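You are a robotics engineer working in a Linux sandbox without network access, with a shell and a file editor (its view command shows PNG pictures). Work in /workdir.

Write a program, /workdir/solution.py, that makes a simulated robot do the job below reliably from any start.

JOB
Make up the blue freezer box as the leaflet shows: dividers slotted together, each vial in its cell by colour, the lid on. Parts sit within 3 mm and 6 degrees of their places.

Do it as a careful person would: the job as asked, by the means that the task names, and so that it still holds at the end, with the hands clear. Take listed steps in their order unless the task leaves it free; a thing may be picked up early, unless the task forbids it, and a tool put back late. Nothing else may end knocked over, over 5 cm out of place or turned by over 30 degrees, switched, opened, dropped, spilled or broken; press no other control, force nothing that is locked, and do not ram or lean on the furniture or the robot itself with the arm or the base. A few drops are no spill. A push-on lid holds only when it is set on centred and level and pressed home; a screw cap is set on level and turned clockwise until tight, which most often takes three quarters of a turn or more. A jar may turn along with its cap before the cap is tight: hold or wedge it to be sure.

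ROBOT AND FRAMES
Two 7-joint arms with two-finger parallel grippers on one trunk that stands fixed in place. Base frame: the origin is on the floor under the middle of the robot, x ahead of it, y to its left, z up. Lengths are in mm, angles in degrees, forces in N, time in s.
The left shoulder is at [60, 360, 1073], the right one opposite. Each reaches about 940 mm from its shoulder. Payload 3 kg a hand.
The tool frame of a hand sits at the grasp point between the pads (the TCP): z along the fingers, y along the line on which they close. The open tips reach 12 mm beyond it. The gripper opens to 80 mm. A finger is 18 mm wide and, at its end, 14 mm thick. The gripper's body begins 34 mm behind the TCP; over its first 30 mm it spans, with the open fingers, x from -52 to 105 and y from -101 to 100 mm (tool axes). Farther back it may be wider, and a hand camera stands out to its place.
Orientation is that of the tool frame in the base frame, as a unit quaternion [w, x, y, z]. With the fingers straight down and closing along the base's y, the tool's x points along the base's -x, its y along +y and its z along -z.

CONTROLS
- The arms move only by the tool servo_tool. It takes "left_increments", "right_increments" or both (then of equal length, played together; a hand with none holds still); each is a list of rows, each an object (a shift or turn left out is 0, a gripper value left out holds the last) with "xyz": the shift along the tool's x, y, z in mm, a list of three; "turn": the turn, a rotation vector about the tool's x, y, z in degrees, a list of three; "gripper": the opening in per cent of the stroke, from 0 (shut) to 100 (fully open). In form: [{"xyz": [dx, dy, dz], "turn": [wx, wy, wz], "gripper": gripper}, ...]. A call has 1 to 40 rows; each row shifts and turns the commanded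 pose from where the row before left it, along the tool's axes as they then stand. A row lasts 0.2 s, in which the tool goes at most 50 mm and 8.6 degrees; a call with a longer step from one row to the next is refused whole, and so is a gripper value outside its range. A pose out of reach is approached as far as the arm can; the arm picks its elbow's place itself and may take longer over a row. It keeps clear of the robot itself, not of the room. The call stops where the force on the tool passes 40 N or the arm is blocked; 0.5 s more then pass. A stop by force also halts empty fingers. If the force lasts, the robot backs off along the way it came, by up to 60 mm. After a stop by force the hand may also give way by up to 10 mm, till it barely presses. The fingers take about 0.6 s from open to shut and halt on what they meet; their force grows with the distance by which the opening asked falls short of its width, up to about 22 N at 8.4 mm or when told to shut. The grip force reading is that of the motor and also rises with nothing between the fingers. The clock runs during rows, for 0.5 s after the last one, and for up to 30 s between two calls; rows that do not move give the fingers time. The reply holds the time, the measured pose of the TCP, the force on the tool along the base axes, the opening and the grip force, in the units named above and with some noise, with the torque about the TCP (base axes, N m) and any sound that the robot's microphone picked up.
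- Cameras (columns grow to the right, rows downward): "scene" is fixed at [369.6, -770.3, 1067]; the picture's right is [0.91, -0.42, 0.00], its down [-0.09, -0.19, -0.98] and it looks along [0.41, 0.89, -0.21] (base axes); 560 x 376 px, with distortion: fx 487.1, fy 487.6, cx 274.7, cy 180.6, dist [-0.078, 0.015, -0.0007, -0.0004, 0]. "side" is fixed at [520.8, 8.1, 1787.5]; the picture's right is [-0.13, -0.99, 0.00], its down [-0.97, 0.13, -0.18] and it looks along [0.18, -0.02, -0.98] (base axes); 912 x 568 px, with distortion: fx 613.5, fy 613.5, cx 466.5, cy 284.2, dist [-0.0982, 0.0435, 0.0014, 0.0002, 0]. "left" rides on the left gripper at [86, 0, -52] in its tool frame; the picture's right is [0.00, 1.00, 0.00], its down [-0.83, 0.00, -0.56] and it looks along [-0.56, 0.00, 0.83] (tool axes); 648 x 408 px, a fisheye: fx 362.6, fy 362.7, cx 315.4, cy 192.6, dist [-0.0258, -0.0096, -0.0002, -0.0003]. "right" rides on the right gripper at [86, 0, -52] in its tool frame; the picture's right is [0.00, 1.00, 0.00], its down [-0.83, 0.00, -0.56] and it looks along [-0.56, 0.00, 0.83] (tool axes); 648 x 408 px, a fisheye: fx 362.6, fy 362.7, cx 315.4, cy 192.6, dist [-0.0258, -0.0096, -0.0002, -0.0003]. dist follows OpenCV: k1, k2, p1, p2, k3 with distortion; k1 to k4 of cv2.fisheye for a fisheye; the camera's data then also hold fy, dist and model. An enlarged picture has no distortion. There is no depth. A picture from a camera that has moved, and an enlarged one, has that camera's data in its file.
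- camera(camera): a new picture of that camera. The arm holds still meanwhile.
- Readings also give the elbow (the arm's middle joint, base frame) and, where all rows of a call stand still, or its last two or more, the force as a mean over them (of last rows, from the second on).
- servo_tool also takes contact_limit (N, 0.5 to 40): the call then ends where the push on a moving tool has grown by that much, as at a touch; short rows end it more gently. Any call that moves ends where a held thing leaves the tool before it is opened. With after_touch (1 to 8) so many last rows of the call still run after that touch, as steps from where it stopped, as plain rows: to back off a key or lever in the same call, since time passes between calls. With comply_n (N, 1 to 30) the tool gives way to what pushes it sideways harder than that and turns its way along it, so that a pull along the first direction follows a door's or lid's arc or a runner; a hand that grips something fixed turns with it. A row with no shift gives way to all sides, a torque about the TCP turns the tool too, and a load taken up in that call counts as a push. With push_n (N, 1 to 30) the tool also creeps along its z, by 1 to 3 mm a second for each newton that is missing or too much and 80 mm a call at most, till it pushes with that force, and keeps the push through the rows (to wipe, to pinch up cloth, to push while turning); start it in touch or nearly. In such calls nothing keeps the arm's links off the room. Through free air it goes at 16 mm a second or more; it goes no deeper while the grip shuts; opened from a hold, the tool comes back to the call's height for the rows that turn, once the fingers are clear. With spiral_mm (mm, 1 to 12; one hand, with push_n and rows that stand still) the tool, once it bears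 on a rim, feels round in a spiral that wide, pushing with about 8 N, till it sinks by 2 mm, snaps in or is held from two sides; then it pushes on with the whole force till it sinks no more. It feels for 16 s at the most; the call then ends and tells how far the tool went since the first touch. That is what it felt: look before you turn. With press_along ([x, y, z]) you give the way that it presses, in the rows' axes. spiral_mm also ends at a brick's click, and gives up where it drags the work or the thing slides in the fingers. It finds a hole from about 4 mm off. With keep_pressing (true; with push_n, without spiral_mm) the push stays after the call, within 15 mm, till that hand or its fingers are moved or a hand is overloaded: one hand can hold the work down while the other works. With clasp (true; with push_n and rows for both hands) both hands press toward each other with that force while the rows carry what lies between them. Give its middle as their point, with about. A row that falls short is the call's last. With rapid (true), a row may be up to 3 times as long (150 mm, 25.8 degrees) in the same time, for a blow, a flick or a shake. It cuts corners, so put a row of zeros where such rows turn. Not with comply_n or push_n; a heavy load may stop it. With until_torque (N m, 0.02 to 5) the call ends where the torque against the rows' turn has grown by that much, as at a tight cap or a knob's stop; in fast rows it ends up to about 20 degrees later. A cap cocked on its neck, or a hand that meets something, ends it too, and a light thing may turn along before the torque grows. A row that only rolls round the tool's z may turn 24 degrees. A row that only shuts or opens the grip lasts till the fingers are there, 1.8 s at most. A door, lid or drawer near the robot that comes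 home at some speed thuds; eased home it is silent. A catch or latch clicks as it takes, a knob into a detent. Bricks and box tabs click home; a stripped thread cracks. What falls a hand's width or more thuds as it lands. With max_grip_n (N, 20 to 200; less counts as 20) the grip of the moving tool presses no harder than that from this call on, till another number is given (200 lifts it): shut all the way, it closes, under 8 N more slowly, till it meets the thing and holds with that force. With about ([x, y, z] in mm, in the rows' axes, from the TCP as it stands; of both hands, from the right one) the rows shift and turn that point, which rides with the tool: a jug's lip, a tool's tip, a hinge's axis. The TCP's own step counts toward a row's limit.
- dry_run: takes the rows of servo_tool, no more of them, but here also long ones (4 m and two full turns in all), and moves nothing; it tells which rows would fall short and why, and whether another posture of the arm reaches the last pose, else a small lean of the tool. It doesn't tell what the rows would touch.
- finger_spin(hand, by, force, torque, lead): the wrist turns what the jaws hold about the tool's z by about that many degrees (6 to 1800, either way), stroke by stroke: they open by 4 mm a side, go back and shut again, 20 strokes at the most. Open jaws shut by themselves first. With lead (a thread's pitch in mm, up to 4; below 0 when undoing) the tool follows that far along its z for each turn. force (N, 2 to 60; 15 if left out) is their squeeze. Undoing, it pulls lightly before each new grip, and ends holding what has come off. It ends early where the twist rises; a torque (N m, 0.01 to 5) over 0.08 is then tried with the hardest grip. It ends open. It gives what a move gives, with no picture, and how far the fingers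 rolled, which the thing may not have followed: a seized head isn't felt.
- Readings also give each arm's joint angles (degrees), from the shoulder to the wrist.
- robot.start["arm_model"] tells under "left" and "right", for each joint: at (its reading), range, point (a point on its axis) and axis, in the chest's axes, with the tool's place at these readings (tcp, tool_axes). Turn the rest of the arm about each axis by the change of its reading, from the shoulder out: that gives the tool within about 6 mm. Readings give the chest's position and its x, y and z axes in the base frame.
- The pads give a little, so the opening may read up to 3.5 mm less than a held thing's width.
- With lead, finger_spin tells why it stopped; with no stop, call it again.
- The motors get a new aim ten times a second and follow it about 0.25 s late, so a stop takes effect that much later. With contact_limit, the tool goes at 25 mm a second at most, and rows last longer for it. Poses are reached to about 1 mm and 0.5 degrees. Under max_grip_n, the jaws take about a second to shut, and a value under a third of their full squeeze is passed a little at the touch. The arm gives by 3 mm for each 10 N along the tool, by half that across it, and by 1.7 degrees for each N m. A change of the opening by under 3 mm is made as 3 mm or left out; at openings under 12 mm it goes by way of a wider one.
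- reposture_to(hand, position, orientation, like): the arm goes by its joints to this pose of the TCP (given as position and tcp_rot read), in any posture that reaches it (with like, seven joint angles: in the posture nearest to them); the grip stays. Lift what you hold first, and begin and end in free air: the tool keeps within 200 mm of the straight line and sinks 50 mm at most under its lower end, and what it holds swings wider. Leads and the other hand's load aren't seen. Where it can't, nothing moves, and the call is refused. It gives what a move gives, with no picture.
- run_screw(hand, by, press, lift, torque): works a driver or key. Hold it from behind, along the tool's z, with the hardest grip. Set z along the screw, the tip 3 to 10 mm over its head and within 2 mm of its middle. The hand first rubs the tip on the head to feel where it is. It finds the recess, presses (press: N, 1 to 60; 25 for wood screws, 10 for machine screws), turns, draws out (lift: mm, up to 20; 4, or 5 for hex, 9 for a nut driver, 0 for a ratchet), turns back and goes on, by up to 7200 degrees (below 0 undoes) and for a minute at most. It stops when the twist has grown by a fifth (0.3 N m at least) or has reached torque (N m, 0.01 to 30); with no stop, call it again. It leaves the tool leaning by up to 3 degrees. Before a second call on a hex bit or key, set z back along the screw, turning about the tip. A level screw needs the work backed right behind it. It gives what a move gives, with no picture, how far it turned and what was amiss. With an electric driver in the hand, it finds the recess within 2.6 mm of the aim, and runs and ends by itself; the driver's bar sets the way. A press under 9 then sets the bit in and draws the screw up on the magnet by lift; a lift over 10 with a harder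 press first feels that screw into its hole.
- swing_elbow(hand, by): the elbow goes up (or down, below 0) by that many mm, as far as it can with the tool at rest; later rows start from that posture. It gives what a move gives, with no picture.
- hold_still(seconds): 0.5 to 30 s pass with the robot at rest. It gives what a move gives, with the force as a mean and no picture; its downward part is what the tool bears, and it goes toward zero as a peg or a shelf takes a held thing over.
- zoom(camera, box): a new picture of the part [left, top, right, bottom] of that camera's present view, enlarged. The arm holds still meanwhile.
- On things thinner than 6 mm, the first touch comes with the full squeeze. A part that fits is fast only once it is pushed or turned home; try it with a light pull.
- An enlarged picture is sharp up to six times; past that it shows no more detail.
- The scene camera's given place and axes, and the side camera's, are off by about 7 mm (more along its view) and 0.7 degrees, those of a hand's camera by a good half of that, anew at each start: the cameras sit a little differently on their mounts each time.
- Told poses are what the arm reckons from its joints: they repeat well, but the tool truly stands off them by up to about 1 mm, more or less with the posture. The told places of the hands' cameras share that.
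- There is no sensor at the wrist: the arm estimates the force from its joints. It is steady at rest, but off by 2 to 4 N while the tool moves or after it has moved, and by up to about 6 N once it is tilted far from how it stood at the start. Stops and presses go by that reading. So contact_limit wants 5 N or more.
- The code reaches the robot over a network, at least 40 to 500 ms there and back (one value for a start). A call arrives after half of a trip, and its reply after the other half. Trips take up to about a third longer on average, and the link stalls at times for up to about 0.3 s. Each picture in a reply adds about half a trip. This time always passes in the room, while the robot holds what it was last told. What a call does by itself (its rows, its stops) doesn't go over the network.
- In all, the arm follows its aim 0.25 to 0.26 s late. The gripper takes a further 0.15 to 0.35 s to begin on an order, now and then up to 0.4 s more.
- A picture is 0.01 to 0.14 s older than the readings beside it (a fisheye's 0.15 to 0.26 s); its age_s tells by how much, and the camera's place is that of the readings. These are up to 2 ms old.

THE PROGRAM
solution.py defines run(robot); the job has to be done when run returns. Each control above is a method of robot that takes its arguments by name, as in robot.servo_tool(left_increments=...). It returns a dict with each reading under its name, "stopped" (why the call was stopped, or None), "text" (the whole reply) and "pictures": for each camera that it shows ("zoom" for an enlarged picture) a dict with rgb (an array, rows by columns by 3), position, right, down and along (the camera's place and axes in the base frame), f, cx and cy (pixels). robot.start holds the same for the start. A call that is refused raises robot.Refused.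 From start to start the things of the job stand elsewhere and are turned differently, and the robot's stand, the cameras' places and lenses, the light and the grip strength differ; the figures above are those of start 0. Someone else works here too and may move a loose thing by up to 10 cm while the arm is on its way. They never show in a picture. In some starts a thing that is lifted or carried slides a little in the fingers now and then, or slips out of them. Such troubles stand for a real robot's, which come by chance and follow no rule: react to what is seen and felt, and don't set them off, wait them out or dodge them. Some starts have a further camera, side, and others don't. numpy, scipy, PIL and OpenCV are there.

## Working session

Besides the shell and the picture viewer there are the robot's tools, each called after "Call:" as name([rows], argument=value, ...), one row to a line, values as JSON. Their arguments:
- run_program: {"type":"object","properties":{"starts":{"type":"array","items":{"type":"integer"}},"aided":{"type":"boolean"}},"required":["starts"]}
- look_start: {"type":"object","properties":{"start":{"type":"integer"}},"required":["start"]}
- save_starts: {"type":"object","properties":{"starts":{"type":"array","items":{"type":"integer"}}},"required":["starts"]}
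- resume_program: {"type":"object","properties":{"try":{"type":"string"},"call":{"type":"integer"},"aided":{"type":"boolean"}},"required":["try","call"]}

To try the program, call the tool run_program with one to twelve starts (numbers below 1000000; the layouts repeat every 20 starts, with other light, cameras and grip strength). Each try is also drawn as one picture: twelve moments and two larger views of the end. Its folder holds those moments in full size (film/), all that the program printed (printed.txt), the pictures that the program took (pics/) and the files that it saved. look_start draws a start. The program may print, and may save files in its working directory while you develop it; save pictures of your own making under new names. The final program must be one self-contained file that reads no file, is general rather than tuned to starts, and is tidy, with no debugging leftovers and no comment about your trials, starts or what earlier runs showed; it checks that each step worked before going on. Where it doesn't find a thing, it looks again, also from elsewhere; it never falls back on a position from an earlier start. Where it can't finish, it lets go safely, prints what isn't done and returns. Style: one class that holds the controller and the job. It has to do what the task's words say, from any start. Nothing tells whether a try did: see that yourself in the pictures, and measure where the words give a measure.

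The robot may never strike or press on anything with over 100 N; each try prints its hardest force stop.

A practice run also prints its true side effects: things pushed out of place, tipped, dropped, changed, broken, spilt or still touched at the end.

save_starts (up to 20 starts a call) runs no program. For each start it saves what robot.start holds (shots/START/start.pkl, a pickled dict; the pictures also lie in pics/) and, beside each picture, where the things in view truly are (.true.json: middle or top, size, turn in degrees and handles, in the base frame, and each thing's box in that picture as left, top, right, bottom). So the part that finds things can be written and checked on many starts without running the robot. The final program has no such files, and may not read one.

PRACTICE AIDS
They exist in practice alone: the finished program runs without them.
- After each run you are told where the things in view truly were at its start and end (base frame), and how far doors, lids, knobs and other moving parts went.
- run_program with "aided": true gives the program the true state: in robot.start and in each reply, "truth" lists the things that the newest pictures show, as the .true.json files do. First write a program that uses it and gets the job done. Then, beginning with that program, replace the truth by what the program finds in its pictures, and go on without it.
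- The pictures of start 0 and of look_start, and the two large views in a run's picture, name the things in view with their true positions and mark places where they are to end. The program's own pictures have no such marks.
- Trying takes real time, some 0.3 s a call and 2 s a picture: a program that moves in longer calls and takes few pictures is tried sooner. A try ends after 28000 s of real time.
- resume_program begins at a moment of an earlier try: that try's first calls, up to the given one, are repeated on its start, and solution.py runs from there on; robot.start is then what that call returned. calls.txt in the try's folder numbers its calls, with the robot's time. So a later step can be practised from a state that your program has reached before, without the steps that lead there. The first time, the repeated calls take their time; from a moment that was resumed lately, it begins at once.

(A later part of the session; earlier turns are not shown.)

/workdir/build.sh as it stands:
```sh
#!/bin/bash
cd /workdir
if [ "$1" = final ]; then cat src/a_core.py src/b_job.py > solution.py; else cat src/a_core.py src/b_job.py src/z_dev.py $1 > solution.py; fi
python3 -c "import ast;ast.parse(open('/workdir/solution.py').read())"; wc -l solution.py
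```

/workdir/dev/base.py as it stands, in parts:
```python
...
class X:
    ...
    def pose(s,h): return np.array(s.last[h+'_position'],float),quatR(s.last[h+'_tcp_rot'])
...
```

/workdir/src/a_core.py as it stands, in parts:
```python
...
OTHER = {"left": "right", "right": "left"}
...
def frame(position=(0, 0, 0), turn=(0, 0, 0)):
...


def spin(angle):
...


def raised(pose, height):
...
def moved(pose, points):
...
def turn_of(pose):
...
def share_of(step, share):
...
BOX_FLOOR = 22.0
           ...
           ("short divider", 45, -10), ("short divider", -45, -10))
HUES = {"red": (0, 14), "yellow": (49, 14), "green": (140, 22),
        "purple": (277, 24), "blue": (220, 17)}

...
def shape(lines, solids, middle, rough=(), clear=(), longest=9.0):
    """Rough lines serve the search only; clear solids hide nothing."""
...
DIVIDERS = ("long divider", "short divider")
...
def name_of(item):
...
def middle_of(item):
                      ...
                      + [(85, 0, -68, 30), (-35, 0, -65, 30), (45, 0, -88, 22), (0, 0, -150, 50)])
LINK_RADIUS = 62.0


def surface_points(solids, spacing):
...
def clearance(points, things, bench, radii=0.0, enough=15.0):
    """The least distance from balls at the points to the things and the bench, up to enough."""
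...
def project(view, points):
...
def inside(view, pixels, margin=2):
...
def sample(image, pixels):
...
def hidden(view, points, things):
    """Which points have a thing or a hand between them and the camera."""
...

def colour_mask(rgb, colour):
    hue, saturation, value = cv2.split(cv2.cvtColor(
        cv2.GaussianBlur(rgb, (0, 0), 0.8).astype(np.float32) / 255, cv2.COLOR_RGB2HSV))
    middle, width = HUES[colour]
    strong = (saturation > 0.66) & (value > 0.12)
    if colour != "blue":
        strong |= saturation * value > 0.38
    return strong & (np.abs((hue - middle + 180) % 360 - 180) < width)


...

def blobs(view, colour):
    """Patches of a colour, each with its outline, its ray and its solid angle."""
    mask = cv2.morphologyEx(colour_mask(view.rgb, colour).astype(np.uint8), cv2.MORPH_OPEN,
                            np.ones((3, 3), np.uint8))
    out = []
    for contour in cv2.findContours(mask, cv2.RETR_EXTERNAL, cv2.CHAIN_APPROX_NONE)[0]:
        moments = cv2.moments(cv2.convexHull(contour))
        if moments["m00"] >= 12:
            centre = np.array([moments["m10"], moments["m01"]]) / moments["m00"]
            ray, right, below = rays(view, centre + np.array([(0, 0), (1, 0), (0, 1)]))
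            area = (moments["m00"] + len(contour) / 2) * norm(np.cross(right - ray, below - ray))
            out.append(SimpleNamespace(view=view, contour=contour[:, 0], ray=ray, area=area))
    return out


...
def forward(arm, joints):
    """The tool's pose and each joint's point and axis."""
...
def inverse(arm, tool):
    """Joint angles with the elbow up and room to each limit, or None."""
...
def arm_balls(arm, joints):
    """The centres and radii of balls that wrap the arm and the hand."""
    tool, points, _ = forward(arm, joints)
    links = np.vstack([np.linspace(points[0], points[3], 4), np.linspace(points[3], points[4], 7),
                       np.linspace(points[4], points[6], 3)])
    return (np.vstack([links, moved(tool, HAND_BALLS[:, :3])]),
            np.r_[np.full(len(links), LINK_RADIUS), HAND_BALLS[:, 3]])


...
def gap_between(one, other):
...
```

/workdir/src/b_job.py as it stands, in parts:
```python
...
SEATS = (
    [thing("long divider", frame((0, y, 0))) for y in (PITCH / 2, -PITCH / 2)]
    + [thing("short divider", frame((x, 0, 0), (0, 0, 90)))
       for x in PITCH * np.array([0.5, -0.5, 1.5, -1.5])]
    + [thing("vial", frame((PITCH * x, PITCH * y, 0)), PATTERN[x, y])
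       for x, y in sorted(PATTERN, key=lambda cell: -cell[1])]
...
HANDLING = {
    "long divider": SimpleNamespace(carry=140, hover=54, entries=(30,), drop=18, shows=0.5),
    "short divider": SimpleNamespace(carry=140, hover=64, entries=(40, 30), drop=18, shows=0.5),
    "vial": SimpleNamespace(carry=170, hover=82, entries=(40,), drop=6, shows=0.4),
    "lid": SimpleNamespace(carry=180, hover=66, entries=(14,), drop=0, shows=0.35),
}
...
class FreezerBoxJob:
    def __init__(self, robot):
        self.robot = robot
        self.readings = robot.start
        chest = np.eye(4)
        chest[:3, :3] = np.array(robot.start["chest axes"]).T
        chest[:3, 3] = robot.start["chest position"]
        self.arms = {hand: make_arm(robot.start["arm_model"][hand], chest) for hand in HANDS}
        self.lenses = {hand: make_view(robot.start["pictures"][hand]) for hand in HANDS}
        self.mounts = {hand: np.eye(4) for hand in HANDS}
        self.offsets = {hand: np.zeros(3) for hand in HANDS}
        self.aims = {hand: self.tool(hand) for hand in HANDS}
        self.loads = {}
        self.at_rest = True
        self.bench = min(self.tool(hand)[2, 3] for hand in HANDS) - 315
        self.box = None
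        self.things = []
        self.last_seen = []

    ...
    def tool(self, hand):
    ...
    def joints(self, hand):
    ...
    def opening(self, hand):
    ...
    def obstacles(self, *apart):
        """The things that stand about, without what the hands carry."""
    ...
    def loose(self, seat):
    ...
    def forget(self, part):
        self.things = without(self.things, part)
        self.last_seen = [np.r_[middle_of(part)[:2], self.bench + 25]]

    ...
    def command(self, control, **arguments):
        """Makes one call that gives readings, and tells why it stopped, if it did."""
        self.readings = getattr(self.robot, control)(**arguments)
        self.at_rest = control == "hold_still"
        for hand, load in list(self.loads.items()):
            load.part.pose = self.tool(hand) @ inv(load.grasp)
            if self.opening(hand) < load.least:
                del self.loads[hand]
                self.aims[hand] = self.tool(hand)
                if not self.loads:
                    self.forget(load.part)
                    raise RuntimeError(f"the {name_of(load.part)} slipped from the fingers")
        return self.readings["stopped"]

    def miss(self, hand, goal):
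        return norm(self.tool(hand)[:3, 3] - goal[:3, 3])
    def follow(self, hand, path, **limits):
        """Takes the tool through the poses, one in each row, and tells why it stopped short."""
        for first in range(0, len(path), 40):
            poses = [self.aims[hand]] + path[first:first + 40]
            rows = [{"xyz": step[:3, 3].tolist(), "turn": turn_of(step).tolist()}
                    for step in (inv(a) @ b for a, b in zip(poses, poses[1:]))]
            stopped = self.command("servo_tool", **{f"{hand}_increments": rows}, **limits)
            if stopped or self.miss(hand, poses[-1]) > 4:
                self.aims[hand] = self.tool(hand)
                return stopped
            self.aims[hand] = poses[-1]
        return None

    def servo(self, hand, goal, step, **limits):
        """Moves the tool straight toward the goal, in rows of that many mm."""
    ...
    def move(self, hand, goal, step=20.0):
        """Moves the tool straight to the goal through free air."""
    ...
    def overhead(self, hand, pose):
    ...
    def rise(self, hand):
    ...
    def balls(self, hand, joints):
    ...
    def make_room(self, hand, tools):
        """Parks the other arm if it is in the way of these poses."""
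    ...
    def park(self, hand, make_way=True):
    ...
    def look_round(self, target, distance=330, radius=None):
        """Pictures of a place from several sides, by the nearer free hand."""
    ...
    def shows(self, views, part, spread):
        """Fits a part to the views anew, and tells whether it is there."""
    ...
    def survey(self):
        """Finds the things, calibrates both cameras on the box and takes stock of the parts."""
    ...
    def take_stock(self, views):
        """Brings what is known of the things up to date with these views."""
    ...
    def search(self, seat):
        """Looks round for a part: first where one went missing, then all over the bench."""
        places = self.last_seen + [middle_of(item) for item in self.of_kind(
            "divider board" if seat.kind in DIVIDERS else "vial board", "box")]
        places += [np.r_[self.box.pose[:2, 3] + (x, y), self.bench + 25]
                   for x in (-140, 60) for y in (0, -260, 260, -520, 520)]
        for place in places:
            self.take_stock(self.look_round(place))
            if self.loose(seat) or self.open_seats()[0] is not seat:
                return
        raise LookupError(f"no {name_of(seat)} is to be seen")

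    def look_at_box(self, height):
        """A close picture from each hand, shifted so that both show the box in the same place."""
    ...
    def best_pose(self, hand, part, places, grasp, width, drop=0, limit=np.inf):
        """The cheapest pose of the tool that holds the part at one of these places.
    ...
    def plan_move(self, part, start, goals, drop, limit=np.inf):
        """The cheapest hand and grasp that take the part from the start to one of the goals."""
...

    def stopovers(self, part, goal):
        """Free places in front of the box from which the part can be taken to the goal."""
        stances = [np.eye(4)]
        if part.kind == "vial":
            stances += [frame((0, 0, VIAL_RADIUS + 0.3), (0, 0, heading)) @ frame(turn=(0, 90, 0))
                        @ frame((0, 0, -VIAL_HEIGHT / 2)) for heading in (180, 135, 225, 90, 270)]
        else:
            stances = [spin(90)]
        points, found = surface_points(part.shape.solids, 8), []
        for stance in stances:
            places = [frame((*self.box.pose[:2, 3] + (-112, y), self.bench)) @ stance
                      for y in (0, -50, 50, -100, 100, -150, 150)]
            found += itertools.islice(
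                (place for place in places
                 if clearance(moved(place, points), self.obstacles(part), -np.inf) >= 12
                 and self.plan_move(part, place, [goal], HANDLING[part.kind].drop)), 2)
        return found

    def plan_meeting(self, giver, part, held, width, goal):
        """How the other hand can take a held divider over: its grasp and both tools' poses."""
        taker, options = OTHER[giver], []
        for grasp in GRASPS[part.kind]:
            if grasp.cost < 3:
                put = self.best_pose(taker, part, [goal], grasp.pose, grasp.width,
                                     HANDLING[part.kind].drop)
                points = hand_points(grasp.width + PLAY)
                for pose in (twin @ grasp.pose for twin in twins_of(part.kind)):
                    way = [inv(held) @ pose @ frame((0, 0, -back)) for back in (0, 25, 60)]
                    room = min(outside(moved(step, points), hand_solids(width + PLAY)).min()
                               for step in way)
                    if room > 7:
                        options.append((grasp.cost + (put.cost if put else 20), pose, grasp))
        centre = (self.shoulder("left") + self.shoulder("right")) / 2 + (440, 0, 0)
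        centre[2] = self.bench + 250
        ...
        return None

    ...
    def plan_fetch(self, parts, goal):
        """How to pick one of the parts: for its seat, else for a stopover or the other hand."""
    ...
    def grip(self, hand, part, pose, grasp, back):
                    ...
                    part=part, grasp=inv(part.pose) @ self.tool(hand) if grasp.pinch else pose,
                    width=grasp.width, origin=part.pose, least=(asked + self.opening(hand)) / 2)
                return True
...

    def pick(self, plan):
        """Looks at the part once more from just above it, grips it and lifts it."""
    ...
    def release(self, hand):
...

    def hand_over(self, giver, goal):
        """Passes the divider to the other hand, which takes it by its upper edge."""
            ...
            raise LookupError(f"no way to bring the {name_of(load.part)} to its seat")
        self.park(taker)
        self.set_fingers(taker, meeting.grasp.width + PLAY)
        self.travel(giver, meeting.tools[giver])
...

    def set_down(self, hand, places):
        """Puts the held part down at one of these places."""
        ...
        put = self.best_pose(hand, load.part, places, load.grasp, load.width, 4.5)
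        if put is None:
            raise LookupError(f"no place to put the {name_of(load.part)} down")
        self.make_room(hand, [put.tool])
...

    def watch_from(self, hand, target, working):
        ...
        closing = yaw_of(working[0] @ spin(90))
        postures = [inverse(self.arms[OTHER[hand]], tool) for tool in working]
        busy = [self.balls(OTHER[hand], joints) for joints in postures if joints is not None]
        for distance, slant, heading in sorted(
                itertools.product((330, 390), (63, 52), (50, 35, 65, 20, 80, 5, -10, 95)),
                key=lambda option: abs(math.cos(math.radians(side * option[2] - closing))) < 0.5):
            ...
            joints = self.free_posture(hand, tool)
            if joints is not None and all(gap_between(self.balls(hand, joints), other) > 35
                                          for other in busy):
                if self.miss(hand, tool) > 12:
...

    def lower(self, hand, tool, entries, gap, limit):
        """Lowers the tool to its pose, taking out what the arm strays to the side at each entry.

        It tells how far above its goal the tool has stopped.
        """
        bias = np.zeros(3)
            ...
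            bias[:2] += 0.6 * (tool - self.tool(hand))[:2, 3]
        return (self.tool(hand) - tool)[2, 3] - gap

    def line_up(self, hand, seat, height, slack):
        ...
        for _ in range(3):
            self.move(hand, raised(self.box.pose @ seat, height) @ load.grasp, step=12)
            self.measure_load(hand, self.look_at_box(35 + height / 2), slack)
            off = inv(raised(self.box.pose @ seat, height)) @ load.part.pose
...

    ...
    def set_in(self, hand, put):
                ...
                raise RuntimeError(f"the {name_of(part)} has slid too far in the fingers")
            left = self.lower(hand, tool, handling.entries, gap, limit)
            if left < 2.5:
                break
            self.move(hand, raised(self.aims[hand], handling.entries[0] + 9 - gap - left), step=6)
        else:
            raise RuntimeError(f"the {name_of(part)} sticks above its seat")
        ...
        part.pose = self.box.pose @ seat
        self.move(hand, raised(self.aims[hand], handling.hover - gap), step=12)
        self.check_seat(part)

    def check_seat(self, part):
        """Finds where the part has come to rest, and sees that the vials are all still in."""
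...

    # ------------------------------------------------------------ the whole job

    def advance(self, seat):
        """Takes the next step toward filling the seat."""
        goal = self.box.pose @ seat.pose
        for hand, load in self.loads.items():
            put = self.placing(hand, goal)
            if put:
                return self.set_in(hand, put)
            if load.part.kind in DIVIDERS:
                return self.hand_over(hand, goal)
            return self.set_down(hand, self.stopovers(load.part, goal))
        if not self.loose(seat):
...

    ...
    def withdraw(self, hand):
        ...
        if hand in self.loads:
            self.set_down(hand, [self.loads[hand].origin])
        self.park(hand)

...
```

```bash
cd /workdir; python3 - <<'EOF'
p='src/a_core.py'
s=open(p).read()
s=s.replace('''HUES = {"red": (0, 14), "yellow": (49, 14), "green": (140, 22),
        "purple": (277, 24), "blue": (220, 17)}''','''HUES = {"red": (-30, 15), "yellow": (34, 72), "green": (118, 185),
        "purple": (241, 305), "blue": (202, 237)}''')
old=s[s.index("def colour_mask("):s.index("def blobs(")]
new='''def has_hue(hue, colour):
    low, high = HUES[colour]
    return (hue - low) % 360 < high - low


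def colour_mask(rgb, colour):
    hue, saturation, value = cv2.split(cv2.cvtColor(
        cv2.GaussianBlur(rgb, (0, 0), 0.8).astype(np.float32) / 255, cv2.COLOR_RGB2HSV))
    strong = (saturation > 0.66) & (value > 0.1)
    if colour != "blue":
        strong |= saturation * value > 0.38
    return strong & has_hue(hue, colour)


def tinted(views, item, others):
    """Whether a vial's cap or the lid's handle has its colour in a view that sees it."""
    point, votes = middle_of(item)[None], []
    for view in views:
        pixel = project(view, point)
        if inside(view, pixel)[0] and not hidden(view, point, others)[0]:
            grid = np.mgrid[-1:1:7j, -1:1:7j].T * 4 * view.focal / norm(point - view.pose[:3, 3])
            hue, saturation, _ = cv2.split(cv2.cvtColor(
                sample(view.rgb, pixel + grid).astype(np.float32) / 255, cv2.COLOR_RGB2HSV))
            votes.append((has_hue(hue, item.colour) & (saturation > 0.35)).mean() > 0.3)
    return any(votes) or not votes


'''
s=s.replace(old,new)
s=s.replace('''    tool, points, _ = forward(arm, joints)
    links = np.vstack([np.linspace(points[0], points[3], 4), np.linspace(points[3], points[4], 7),
                       np.linspace(points[4], points[6], 3)])
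''','''    tool, points, axes = forward(arm, joints)
    forearm = np.linspace(points[3], points[4], 7)
    links = np.vstack([np.linspace(points[0], points[3], 4), forearm,
                       forearm[-3:] - np.outer(FOREARM_BULGE, axes[5]),
                       np.linspace(points[4], points[6], 3)])
''')
s=s.replace("LINK_RADIUS = 62.0\n","LINK_RADIUS = 62.0\nFOREARM_BULGE = (40, 55, 60)\n")
open(p,'w').write(s)

p='src/b_job.py'
s=open(p).read()
s=s.replace('''        self.at_rest = control == "hold_still"
        for hand, load in list(self.loads.items()):
            load.part.pose = self.tool(hand) @ inv(load.grasp)
            if self.opening(hand) < load.least:
''','''        self.at_rest = control == "hold_still"
        stopped = self.readings["stopped"]
        if stopped and self.loads:
            self.readings = self.robot.hold_still(seconds=0.7)
        elif "meet the other arm" in self.readings["text"]:
            self.berth = min(self.berth + 15, 95)
        for hand, load in list(self.loads.items()):
            load.part.pose = self.tool(hand) @ inv(load.grasp)
            if self.opening(hand) < load.least:
''')
s=s.replace('''        return self.readings["stopped"]

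    def miss(''','''        return stopped

    def miss(''')
s=s.replace('''        self.at_rest = True
        self.bench''','''        self.at_rest = True
        self.berth = 35.0
        self.bench''')
s=s.replace('''itertools.product((330, 390), (63, 52),''','''itertools.product((330, 390, 460), (63, 52),''')
s=s.replace('''            if joints is not None and all(gap_between(self.balls(hand, joints), other) > 35
                                          for other in busy):''','''            if joints is not None and all(gap_between(self.balls(hand, joints), other) > self.berth
                                          for other in busy):''')
s=s.replace('''        postures = [inverse(self.arms[OTHER[hand]], tool) for tool in working]
        busy =''','''        postures = [inverse(self.arms[OTHER[hand]], tool) for tool in working]
        postures.append(self.joints(OTHER[hand]))
        busy =''')
s=s.replace('''        It tells how far above its goal the tool has stopped.
''','''        It ends the gap above that pose, or at a touch, and tells how far above the pose that is.
''')
s=s.replace('''        return (self.tool(hand) - tool)[2, 3] - gap
''','''        return (self.tool(hand) - tool)[2, 3]
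''')
s=s.replace('''            self.move(hand, raised(self.box.pose @ seat, height) @ load.grasp, step=12)
            self.measure_load''','''            tool = raised(self.box.pose @ seat, height) @ load.grasp
            if self.miss(hand, tool) > 10:
                if self.servo(hand, tool, step=5, contact_limit=12):
                    self.rise(hand)
                    self.doubts.append(middle_of(self.box))
                    raise RuntimeError(f"something is in the way of the {name_of(load.part)}")
            self.move(hand, tool)
            self.measure_load''')
s=s.replace('''            left = self.lower(hand, tool, handling.entries, gap, limit)
            if left < 2.5:
                break
            self.move(hand, raised(self.aims[hand], handling.entries[0] + 9 - gap - left), step=6)
''','''            left = self.lower(hand, tool, handling.entries, gap, limit)
            if left < max(gap + 2.5, handling.drop - 1):
                break
            self.move(hand, raised(self.aims[hand], handling.entries[0] + 9 - left), step=6)
''')
s=s.replace("self.move(hand, raised(self.aims[hand], handling.hover - gap), step=12)","self.move(hand, raised(self.aims[hand], handling.hover - left), step=12)")
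old=s[s.index("    def check_seat("):s.index("    # ------------------------------------------------------------ the whole job")]
s=s.replace(old,"")
s=s.replace('''        self.check_seat(part)
''','''        if not self.shows(self.look_at_box(45), part, (2, 2, 8, 3, 4, 2)):
            self.forget(part)
''')
s=s.replace("        self.last_seen = [np.r_[middle_of(part)[:2], self.bench + 25]]","        self.doubts.append(np.r_[middle_of(part)[:2], self.bench + 25])")
s=s.replace("        self.last_seen = []","        self.doubts = []")
s=s.replace('''        """Looks round for a part: first where one went missing, then all over the bench."""
        places = self.last_seen + [middle_of''','''        """Looks round for a part: first where it belongs, then all over the bench."""
        places = [middle_of''')
s=s.replace('''        goal = self.box.pose @ seat.pose
        for hand, load in self.loads.items():''','''        goal = self.box.pose @ seat.pose
        if self.doubts:
            return self.take_stock(self.look_round(self.doubts.pop()))
        for hand, load in self.loads.items():''')
open(p,'w').write(s)
EOF
grep -n "last_seen" src/b_job.py; sed -n 730,760p runs/014_start3/log.txt | cut -c1-200;  sed -n 60,100p runs/014_start3/log.txt | grep -v 'box n=1' | cut -c1-160
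```

```text
   [711] t=951.3 servo right [818.7, -51.7, 864.9] w 43.4 F [-0.7, 0.6, 0.1] {'contact_limit': 10} 
   [712] t=952.3 servo right [819.0, -52.0, 863.3] w 43.4 F [0.2, -0.1, -0.8] {'contact_limit': 10} 
   [713] t=953.3 servo right [818.3, -51.5, 860.8] w 43.4 F [-2.0, 0.1, -0.1] {'contact_limit': 10} 
   [714] t=954.9 servo right [817.4, -51.2, 849.7] w 43.4 F [-2.1, 1.7, 0.0] {'contact_limit': 10} 
   [715] t=955.9 servo right [817.7, -51.4, 846.6] w 43.4 F [-4.6, 3.0, 1.3] {'contact_limit': 10} 
   [716] t=958.9 servo right [818.4, -51.2, 845.6] w 43.4 F [-11.2, -2.3, 24.1] {'push_n': 25} 
   [717] t=960.9 servo right [818.3, -51.3, 845.8] w 54.3 F [0.1, 0.6, 0.1]  
   [718] t=962.7 servo right [818.8, -52.6, 894.5] w 54.3 F [0.9, 0.1, -0.9]  
   [719] t=963.7 servo right [818.7, -50.9, 911.4] w 54.3 F [-0.8, -0.4, -0.5]  
   [722] fit look_at_box  box n=2 q=0.70 at [819.22 -50.21 761.5 ] yaw -89.8 lean 0.0 d [-0.03  0.43 -0.12] [ 0.    0.   -0.05]
   [722] fit look_at_box  box n=1 q=0.92 at [819.46 -50.62 761.11] yaw -89.8 lean 0.0 d [ 0.41  0.24 -0.4 ] [-0.   -0.    0.01]
   [722] fit look_at_box  box n=1 q=0.73 at [817.73 -50.04 761.08] yaw -89.8 lean 0.0 d [-0.17 -1.5  -0.42] [ 0.01  0.   -0.01]
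   [722] fit check_seat blue lid n=2 q=0.60 at [819.22 -50.62 777.99] yaw -89.4 lean 0.5 d [0.72 0.37 0.49] [-0.37  0.3   0.39]
   [723] t=967.8 repos left [430.2, 413.6, 1068.0] w 79.5 F [0.0, 0.7, 0.5]  
   [724] t=971.1 repos right [429.7, -414.0, 1070.2] w 54.3 F [1.2, -0.3, -0.8]  
The freezer box is made up.
real 1465 cpu 70 sim 971.1
   [65] fit find_vials red vial n=4 q=0.72 at [ 731.99 -219.13  749.03] yaw 0.0 lean 0.9 d [-0.03 -0.16 -0.67] [ 0.01 -0.9   0.  ]
   [65] fit find_vials red vial n=4 q=0.71 at [ 770.57 -281.3   748.44] yaw 0.0 lean 1.9 d [ 0.16 -0.26 -1.08] [-1.77 -0.77 -0.  ]
   [65] fit find_vials purple vial n=4 q=0.75 at [ 731.93 -300.13  748.92] yaw 0.0 lean 0.8 d [-0.28 -0.3  -0.45] [-0.42 -0.66  0.  ]
   [65] fit find_vials purple vial n=4 q=0.71 at [ 730.2  -179.38  738.6 ] yaw 0.0 lean 1.2 d [ 0.65 -0.14 -2.25] [-0.74 -0.96 -0.  ]
   [65] fit find_vials yellow vial n=4 q=0.77 at [ 752.62 -374.24  738.71] yaw -0.0 lean 1.0 d [ 0.14 -0.29 -0.9 ] [ 0.07 -1.01  0.  ]
   [65] fit find_vials green vial n=4 q=0.69 at [ 689.4  -349.76  739.  ] yaw -0.0 lean 1.2 d [-0.03  0.15 -0.17] [ 0.34 -1.11 -0.  ]
   [65] fit find_lid blue lid n=4 q=0.67 at [ 851.05 -278.72  747.95] yaw -90.0 lean 0.6 d [-0.19 -0.81 -0.03] [ 0.47  0.35 -0.21]
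   [66] t=96.0 servo left [557.2, 55.3, 978.0] w 12.0 F [-0.8, 0.0, -0.8]  
   [67] t=100.7 repos left [810.8, 226.5, 928.7] w 12.0 F [-0.5, -4.0, -0.2]  
   [68] t=102.2 servo left [811.1, 226.4, 858.0] w 12.0 F [-1.6, 0.0, 0.9]  
   [70] fit pick  long divider n=1 q=0.93 at [814.59 205.27 750.05] yaw -74.1 lean 0.1 d [-0.38 -1.72  0.01] [-0.03  0.03 -0.08]
   [71] t=104.7 servo left [809.1, 227.0, 810.0] w 12.0 F [-0.1, -0.5, -0.5]  
   [72] t=106.9 servo left [809.3, 226.3, 790.4] w 12.0 F [-0.8, 0.8, 0.0] {'contact_limit': 10} 
   [73] t=108.1 servo left [809.2, 226.3, 790.3] w 1.7 F [-0.7, 0.9, -0.2]  
   [74] t=109.7 servo left [809.0, 226.1, 820.7] w 1.7 F [-0.5, -0.6, -1.0]  
   [75] t=113.4 repos right [429.8, -414.0, 1070.3] w 80.1 F [0.8, 0.3, 0.7]  
   [76] t=115.2 servo right [429.6, -413.9, 1070.2] w 12.3 F [0.3, 1.0, 0.7]  
   [77] t=116.4 servo left [808.6, 226.5, 877.3] w 1.7 F [0.2, 0.0, -0.9]  
   [78] t=122.6 servo left [491.5, 35.4, 1017.2] w 1.7 F [-0.9, -0.1, -1.6]  
   [79] t=125.5 repos right [420.7, -101.1, 1132.1] w 12.3 F [-0.6, -1.6, 0.4]  
   [80] t=126.9 servo right [443.8, -63.4, 1091.3] w 12.3 F [-1.8, -0.2, 1.3]  
   [83] fit measure_load  long divider n=2 q=0.89 at [498.85  -0.37 991.51] yaw -106.1 lean 31.5 d [ 0.08 -0.13  2.44] [-0.16 -2.45 -0.09]
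   [84] t=129.3 servo right [456.2, -37.9, 1072.5] w 12.3 F [-1.3, -0.6, -0.1]  
   [87] fit measure_load  long divider n=2 q=0.77 at [498.86  -0.22 991.58] yaw -106.3 lean 31.7 d [-0.07  0.03  0.03] [ 0.03 -0.25 -0.07]
   [88] t=131.7 servo right [470.3, -16.4, 1048.2] w 12.3 F [-0.8, -0.2, -0.3]  
   [89] t=135.1 servo right [477.8, -4.6, 1034.5] w 12.3 F [-0.6, -2.0, 1.3] {'contact_limit': 10} 
   [90] t=136.3 servo right [478.1, -4.2, 1034.2] w 1.4 F [-3.2, 0.6, 0.9]  
   [91] t=137.7 servo left [491.6, 35.1, 1017.5] w 12.6 F [-1.0, 0.2, -0.1]  
   [92] t=139.1 servo left [482.4, 52.7, 1040.0] w 12.6 F [-1.1, -0.3, -0.5]  
   [93] t=140.5 servo left [462.1, 93.3, 1093.7] w 12.6 F [-2.0, 0.2, -1.5]  
   [94] t=143.9 repos left [430.1, 414.3, 1068.0] w 12.6 F [-1.0, -1.9, -0.4]  
   [95] t=152.7 servo right [829.1, -71.7, 880.7] w 1.4 F [-1.8, -0.1, 0.1]  
   [96] t=153.9 servo right [828.9, -71.1, 857.0] w 1.4 F [-2.3, -0.2, 0.2]  
   [97] t=155.5 servo left [430.1, 413.7, 1068.3] w 80.1 F [-1.7, -0.7, -0.4]  
   [98] t=157.9 repos left [694.6, 98.7, 956.0] w 80.1 F [-0.3, 0.8, 0.4]  
   [101] fit look_at_box  box n=2 q=0.74 at [819.23 -50.32 760.99] yaw -89.8 lean 0.0 d [ 1.09  1.13 -0.35] [ 0.01 -0.01  0.06]
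   [101] fit measure_load  long divider n=2 q=0.91 at [830.44 -48.25 811.64] yaw -89.7 lean 2.4 d [ 0.34  0.79 -3.75] [-0.01  2.33  0.2 ]
   [102] t=160.5 servo right [829.6, -72.0, 860.3] w 1.4 F [-2.0, 0.4, -0.9]  
   [105] fit look_at_box  box n=2 q=0.74 at [819.28 -50.5  760.73] yaw -89.8 lean 0.0 d [ 0.18  0.04 -0.25] [ 0.01 -0.01  0.  ]
```

```bash
cd /workdir; python3 - <<'EOF'
p='src/b_job.py'
s=open(p).read()
old=s[s.index("    def stopovers("):s.index("    def plan_meeting(")]
new='''    def free_places(self, part, stance):
        """Places on the bench in front of the box where the part, turned so, has room."""
        points = moved(stance, surface_points(part.shape.solids, 8))
        foot = np.r_[points.mean(0)[:2], points[:, 2].min()]
        shifts = [self.box.pose[:3, 3] + (-112, y, -BOX_FLOOR) - foot
                  for y in (0, -50, 50, -100, 100, -150, 150)]
        return [frame(shift) @ stance for shift in shifts
                if clearance(points + shift, self.obstacles(part), -np.inf) >= 12]

    def stopovers(self, part, goal):
        """Free places from which the part can be taken to the goal."""
        stances = {"lid": [spin(90)], "vial": [np.eye(4)] + [
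            spin(heading) @ frame(turn=(0, 90, 0)) for heading in (180, 135, 225, 90, 270)]}
        found = []
        for stance in stances.get(part.kind, []):
            found += itertools.islice(
                (place for place in self.free_places(part, stance)
                 if self.plan_move(part, place, [goal], HANDLING[part.kind].drop)), 2)
        return found

'''
s=s.replace(old,new)
old=s[s.index("    def hand_over("):s.index("        self.park(taker)\n")]
new='''    def hand_over(self, giver, meeting):
        """Passes the divider to the other hand, which takes it by another edge."""
        taker, load = OTHER[giver], self.loads[giver]
'''
s=s.replace(old,new)
old=s[s.index("    def set_down("):s.index("        if put is None:\n            raise LookupError(f\"no place")]
new='''    def set_down(self, hand, places=()):
        """Puts the held part down at one of these places, else on the bench as it hangs."""
        load = self.loads[hand]
        put = (self.best_pose(hand, load.part, places, load.grasp, load.width, 4.5)
               or self.best_pose(hand, load.part, self.free_places(load.part, load.part.pose),
                                 load.grasp, load.width, 30))
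'''
s=s.replace(old,new)
s=s.replace('''            if load.part.kind in DIVIDERS:
                return self.hand_over(hand, goal)
''','''            meeting = (load.part.kind in DIVIDERS
                       and self.plan_meeting(hand, load.part, load.grasp, load.width, goal))
            if meeting:
                return self.hand_over(hand, meeting)
''')
s=s.replace("            self.set_down(hand, [self.loads[hand].origin])","            self.set_down(hand)")
s=s.replace("width=grasp.width, origin=part.pose, least=","width=grasp.width, least=")
s=s.replace("            if grasp.cost < 3:","            if not grasp.pinch and not turn_of(grasp.askew).any():")
open(p,'w').write(s)
EOF
cat > dev/exp_drop.py <<'EOF'


def _main(job):
    job.survey()
    rng = np.random.default_rng(int(abs(job.box.pose[0, 3] * 1000)) % 100000)
    n = 0
    for kind in ("long divider", "short divider", "long divider", "short divider", "vial", "vial", "lid"):
        try:
            seats = [s for s in SEATS if s.kind == kind and job.loose(s)]
            seat = seats[rng.integers(len(seats))]
            goal = job.box.pose @ seat.pose
            plan = job.plan_fetch(job.loose(seat), goal)
            job.pick(plan)
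            hand, part = plan.hand, plan.part
            job.rise(hand)
            target = job.overhead(hand, plan.put.tool if hasattr(plan, "put") else frame(goal[:3, 3]) @ frame(turn=turn_of(job.aims[hand])))
            share = float(np.clip(rng.uniform(-0.1, 1.05), 0, 1))
            way = inv(job.aims[hand]) @ target
            start = job.aims[hand]
            job.make_room(hand, [target])
            job.move(hand, start @ share_of(way, max(0, share - 0.15)))
            step = share_of(inv(job.aims[hand]) @ start @ share_of(way, share + 0.1 * (share > 0)), 1 / 5)
            rows = [{"xyz": step[:3, 3].tolist(), "turn": turn_of(step).tolist(), "gripper": (plan.grasp.width + 8) / 0.8} for _ in range(5)]
            del job.loads[hand]
            job.command("servo_tool", **{hand + "_increments": rows})
            job.aims[hand] = job.tool(hand)
            part.pose = job.tool(hand) @ inv(plan.grasp.pose)
            job.forget(part)
            job.things = [t for t in job.things]
            views = job.look_round(job.doubts.pop())
            truth = job.robot.camera(camera="scene").get("truth")
            slim = [SimpleNamespace(**{**vars(v), "tones": None, "rgb": cv2.imencode(".png", v.rgb)[1]}) for v in views]
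            _pickle.dump(dict(kind=kind, colour=part.colour, share=share, views=slim, truth=truth, bench=job.bench, where=middle_of(part),
                              things=[(t.kind, t.pose, t.colour) for t in job.things]), open(f"drop{n}.pkl", "wb"))
            n += 1
            print("dropped", kind, round(share, 2))
        except Exception as e:
            print("failed", kind, repr(e)[:80])
            for hand in list(job.loads):
                job.release(hand)
EOF
./build.sh dev/exp_drop.py
```

```text
1804 solution.py
```

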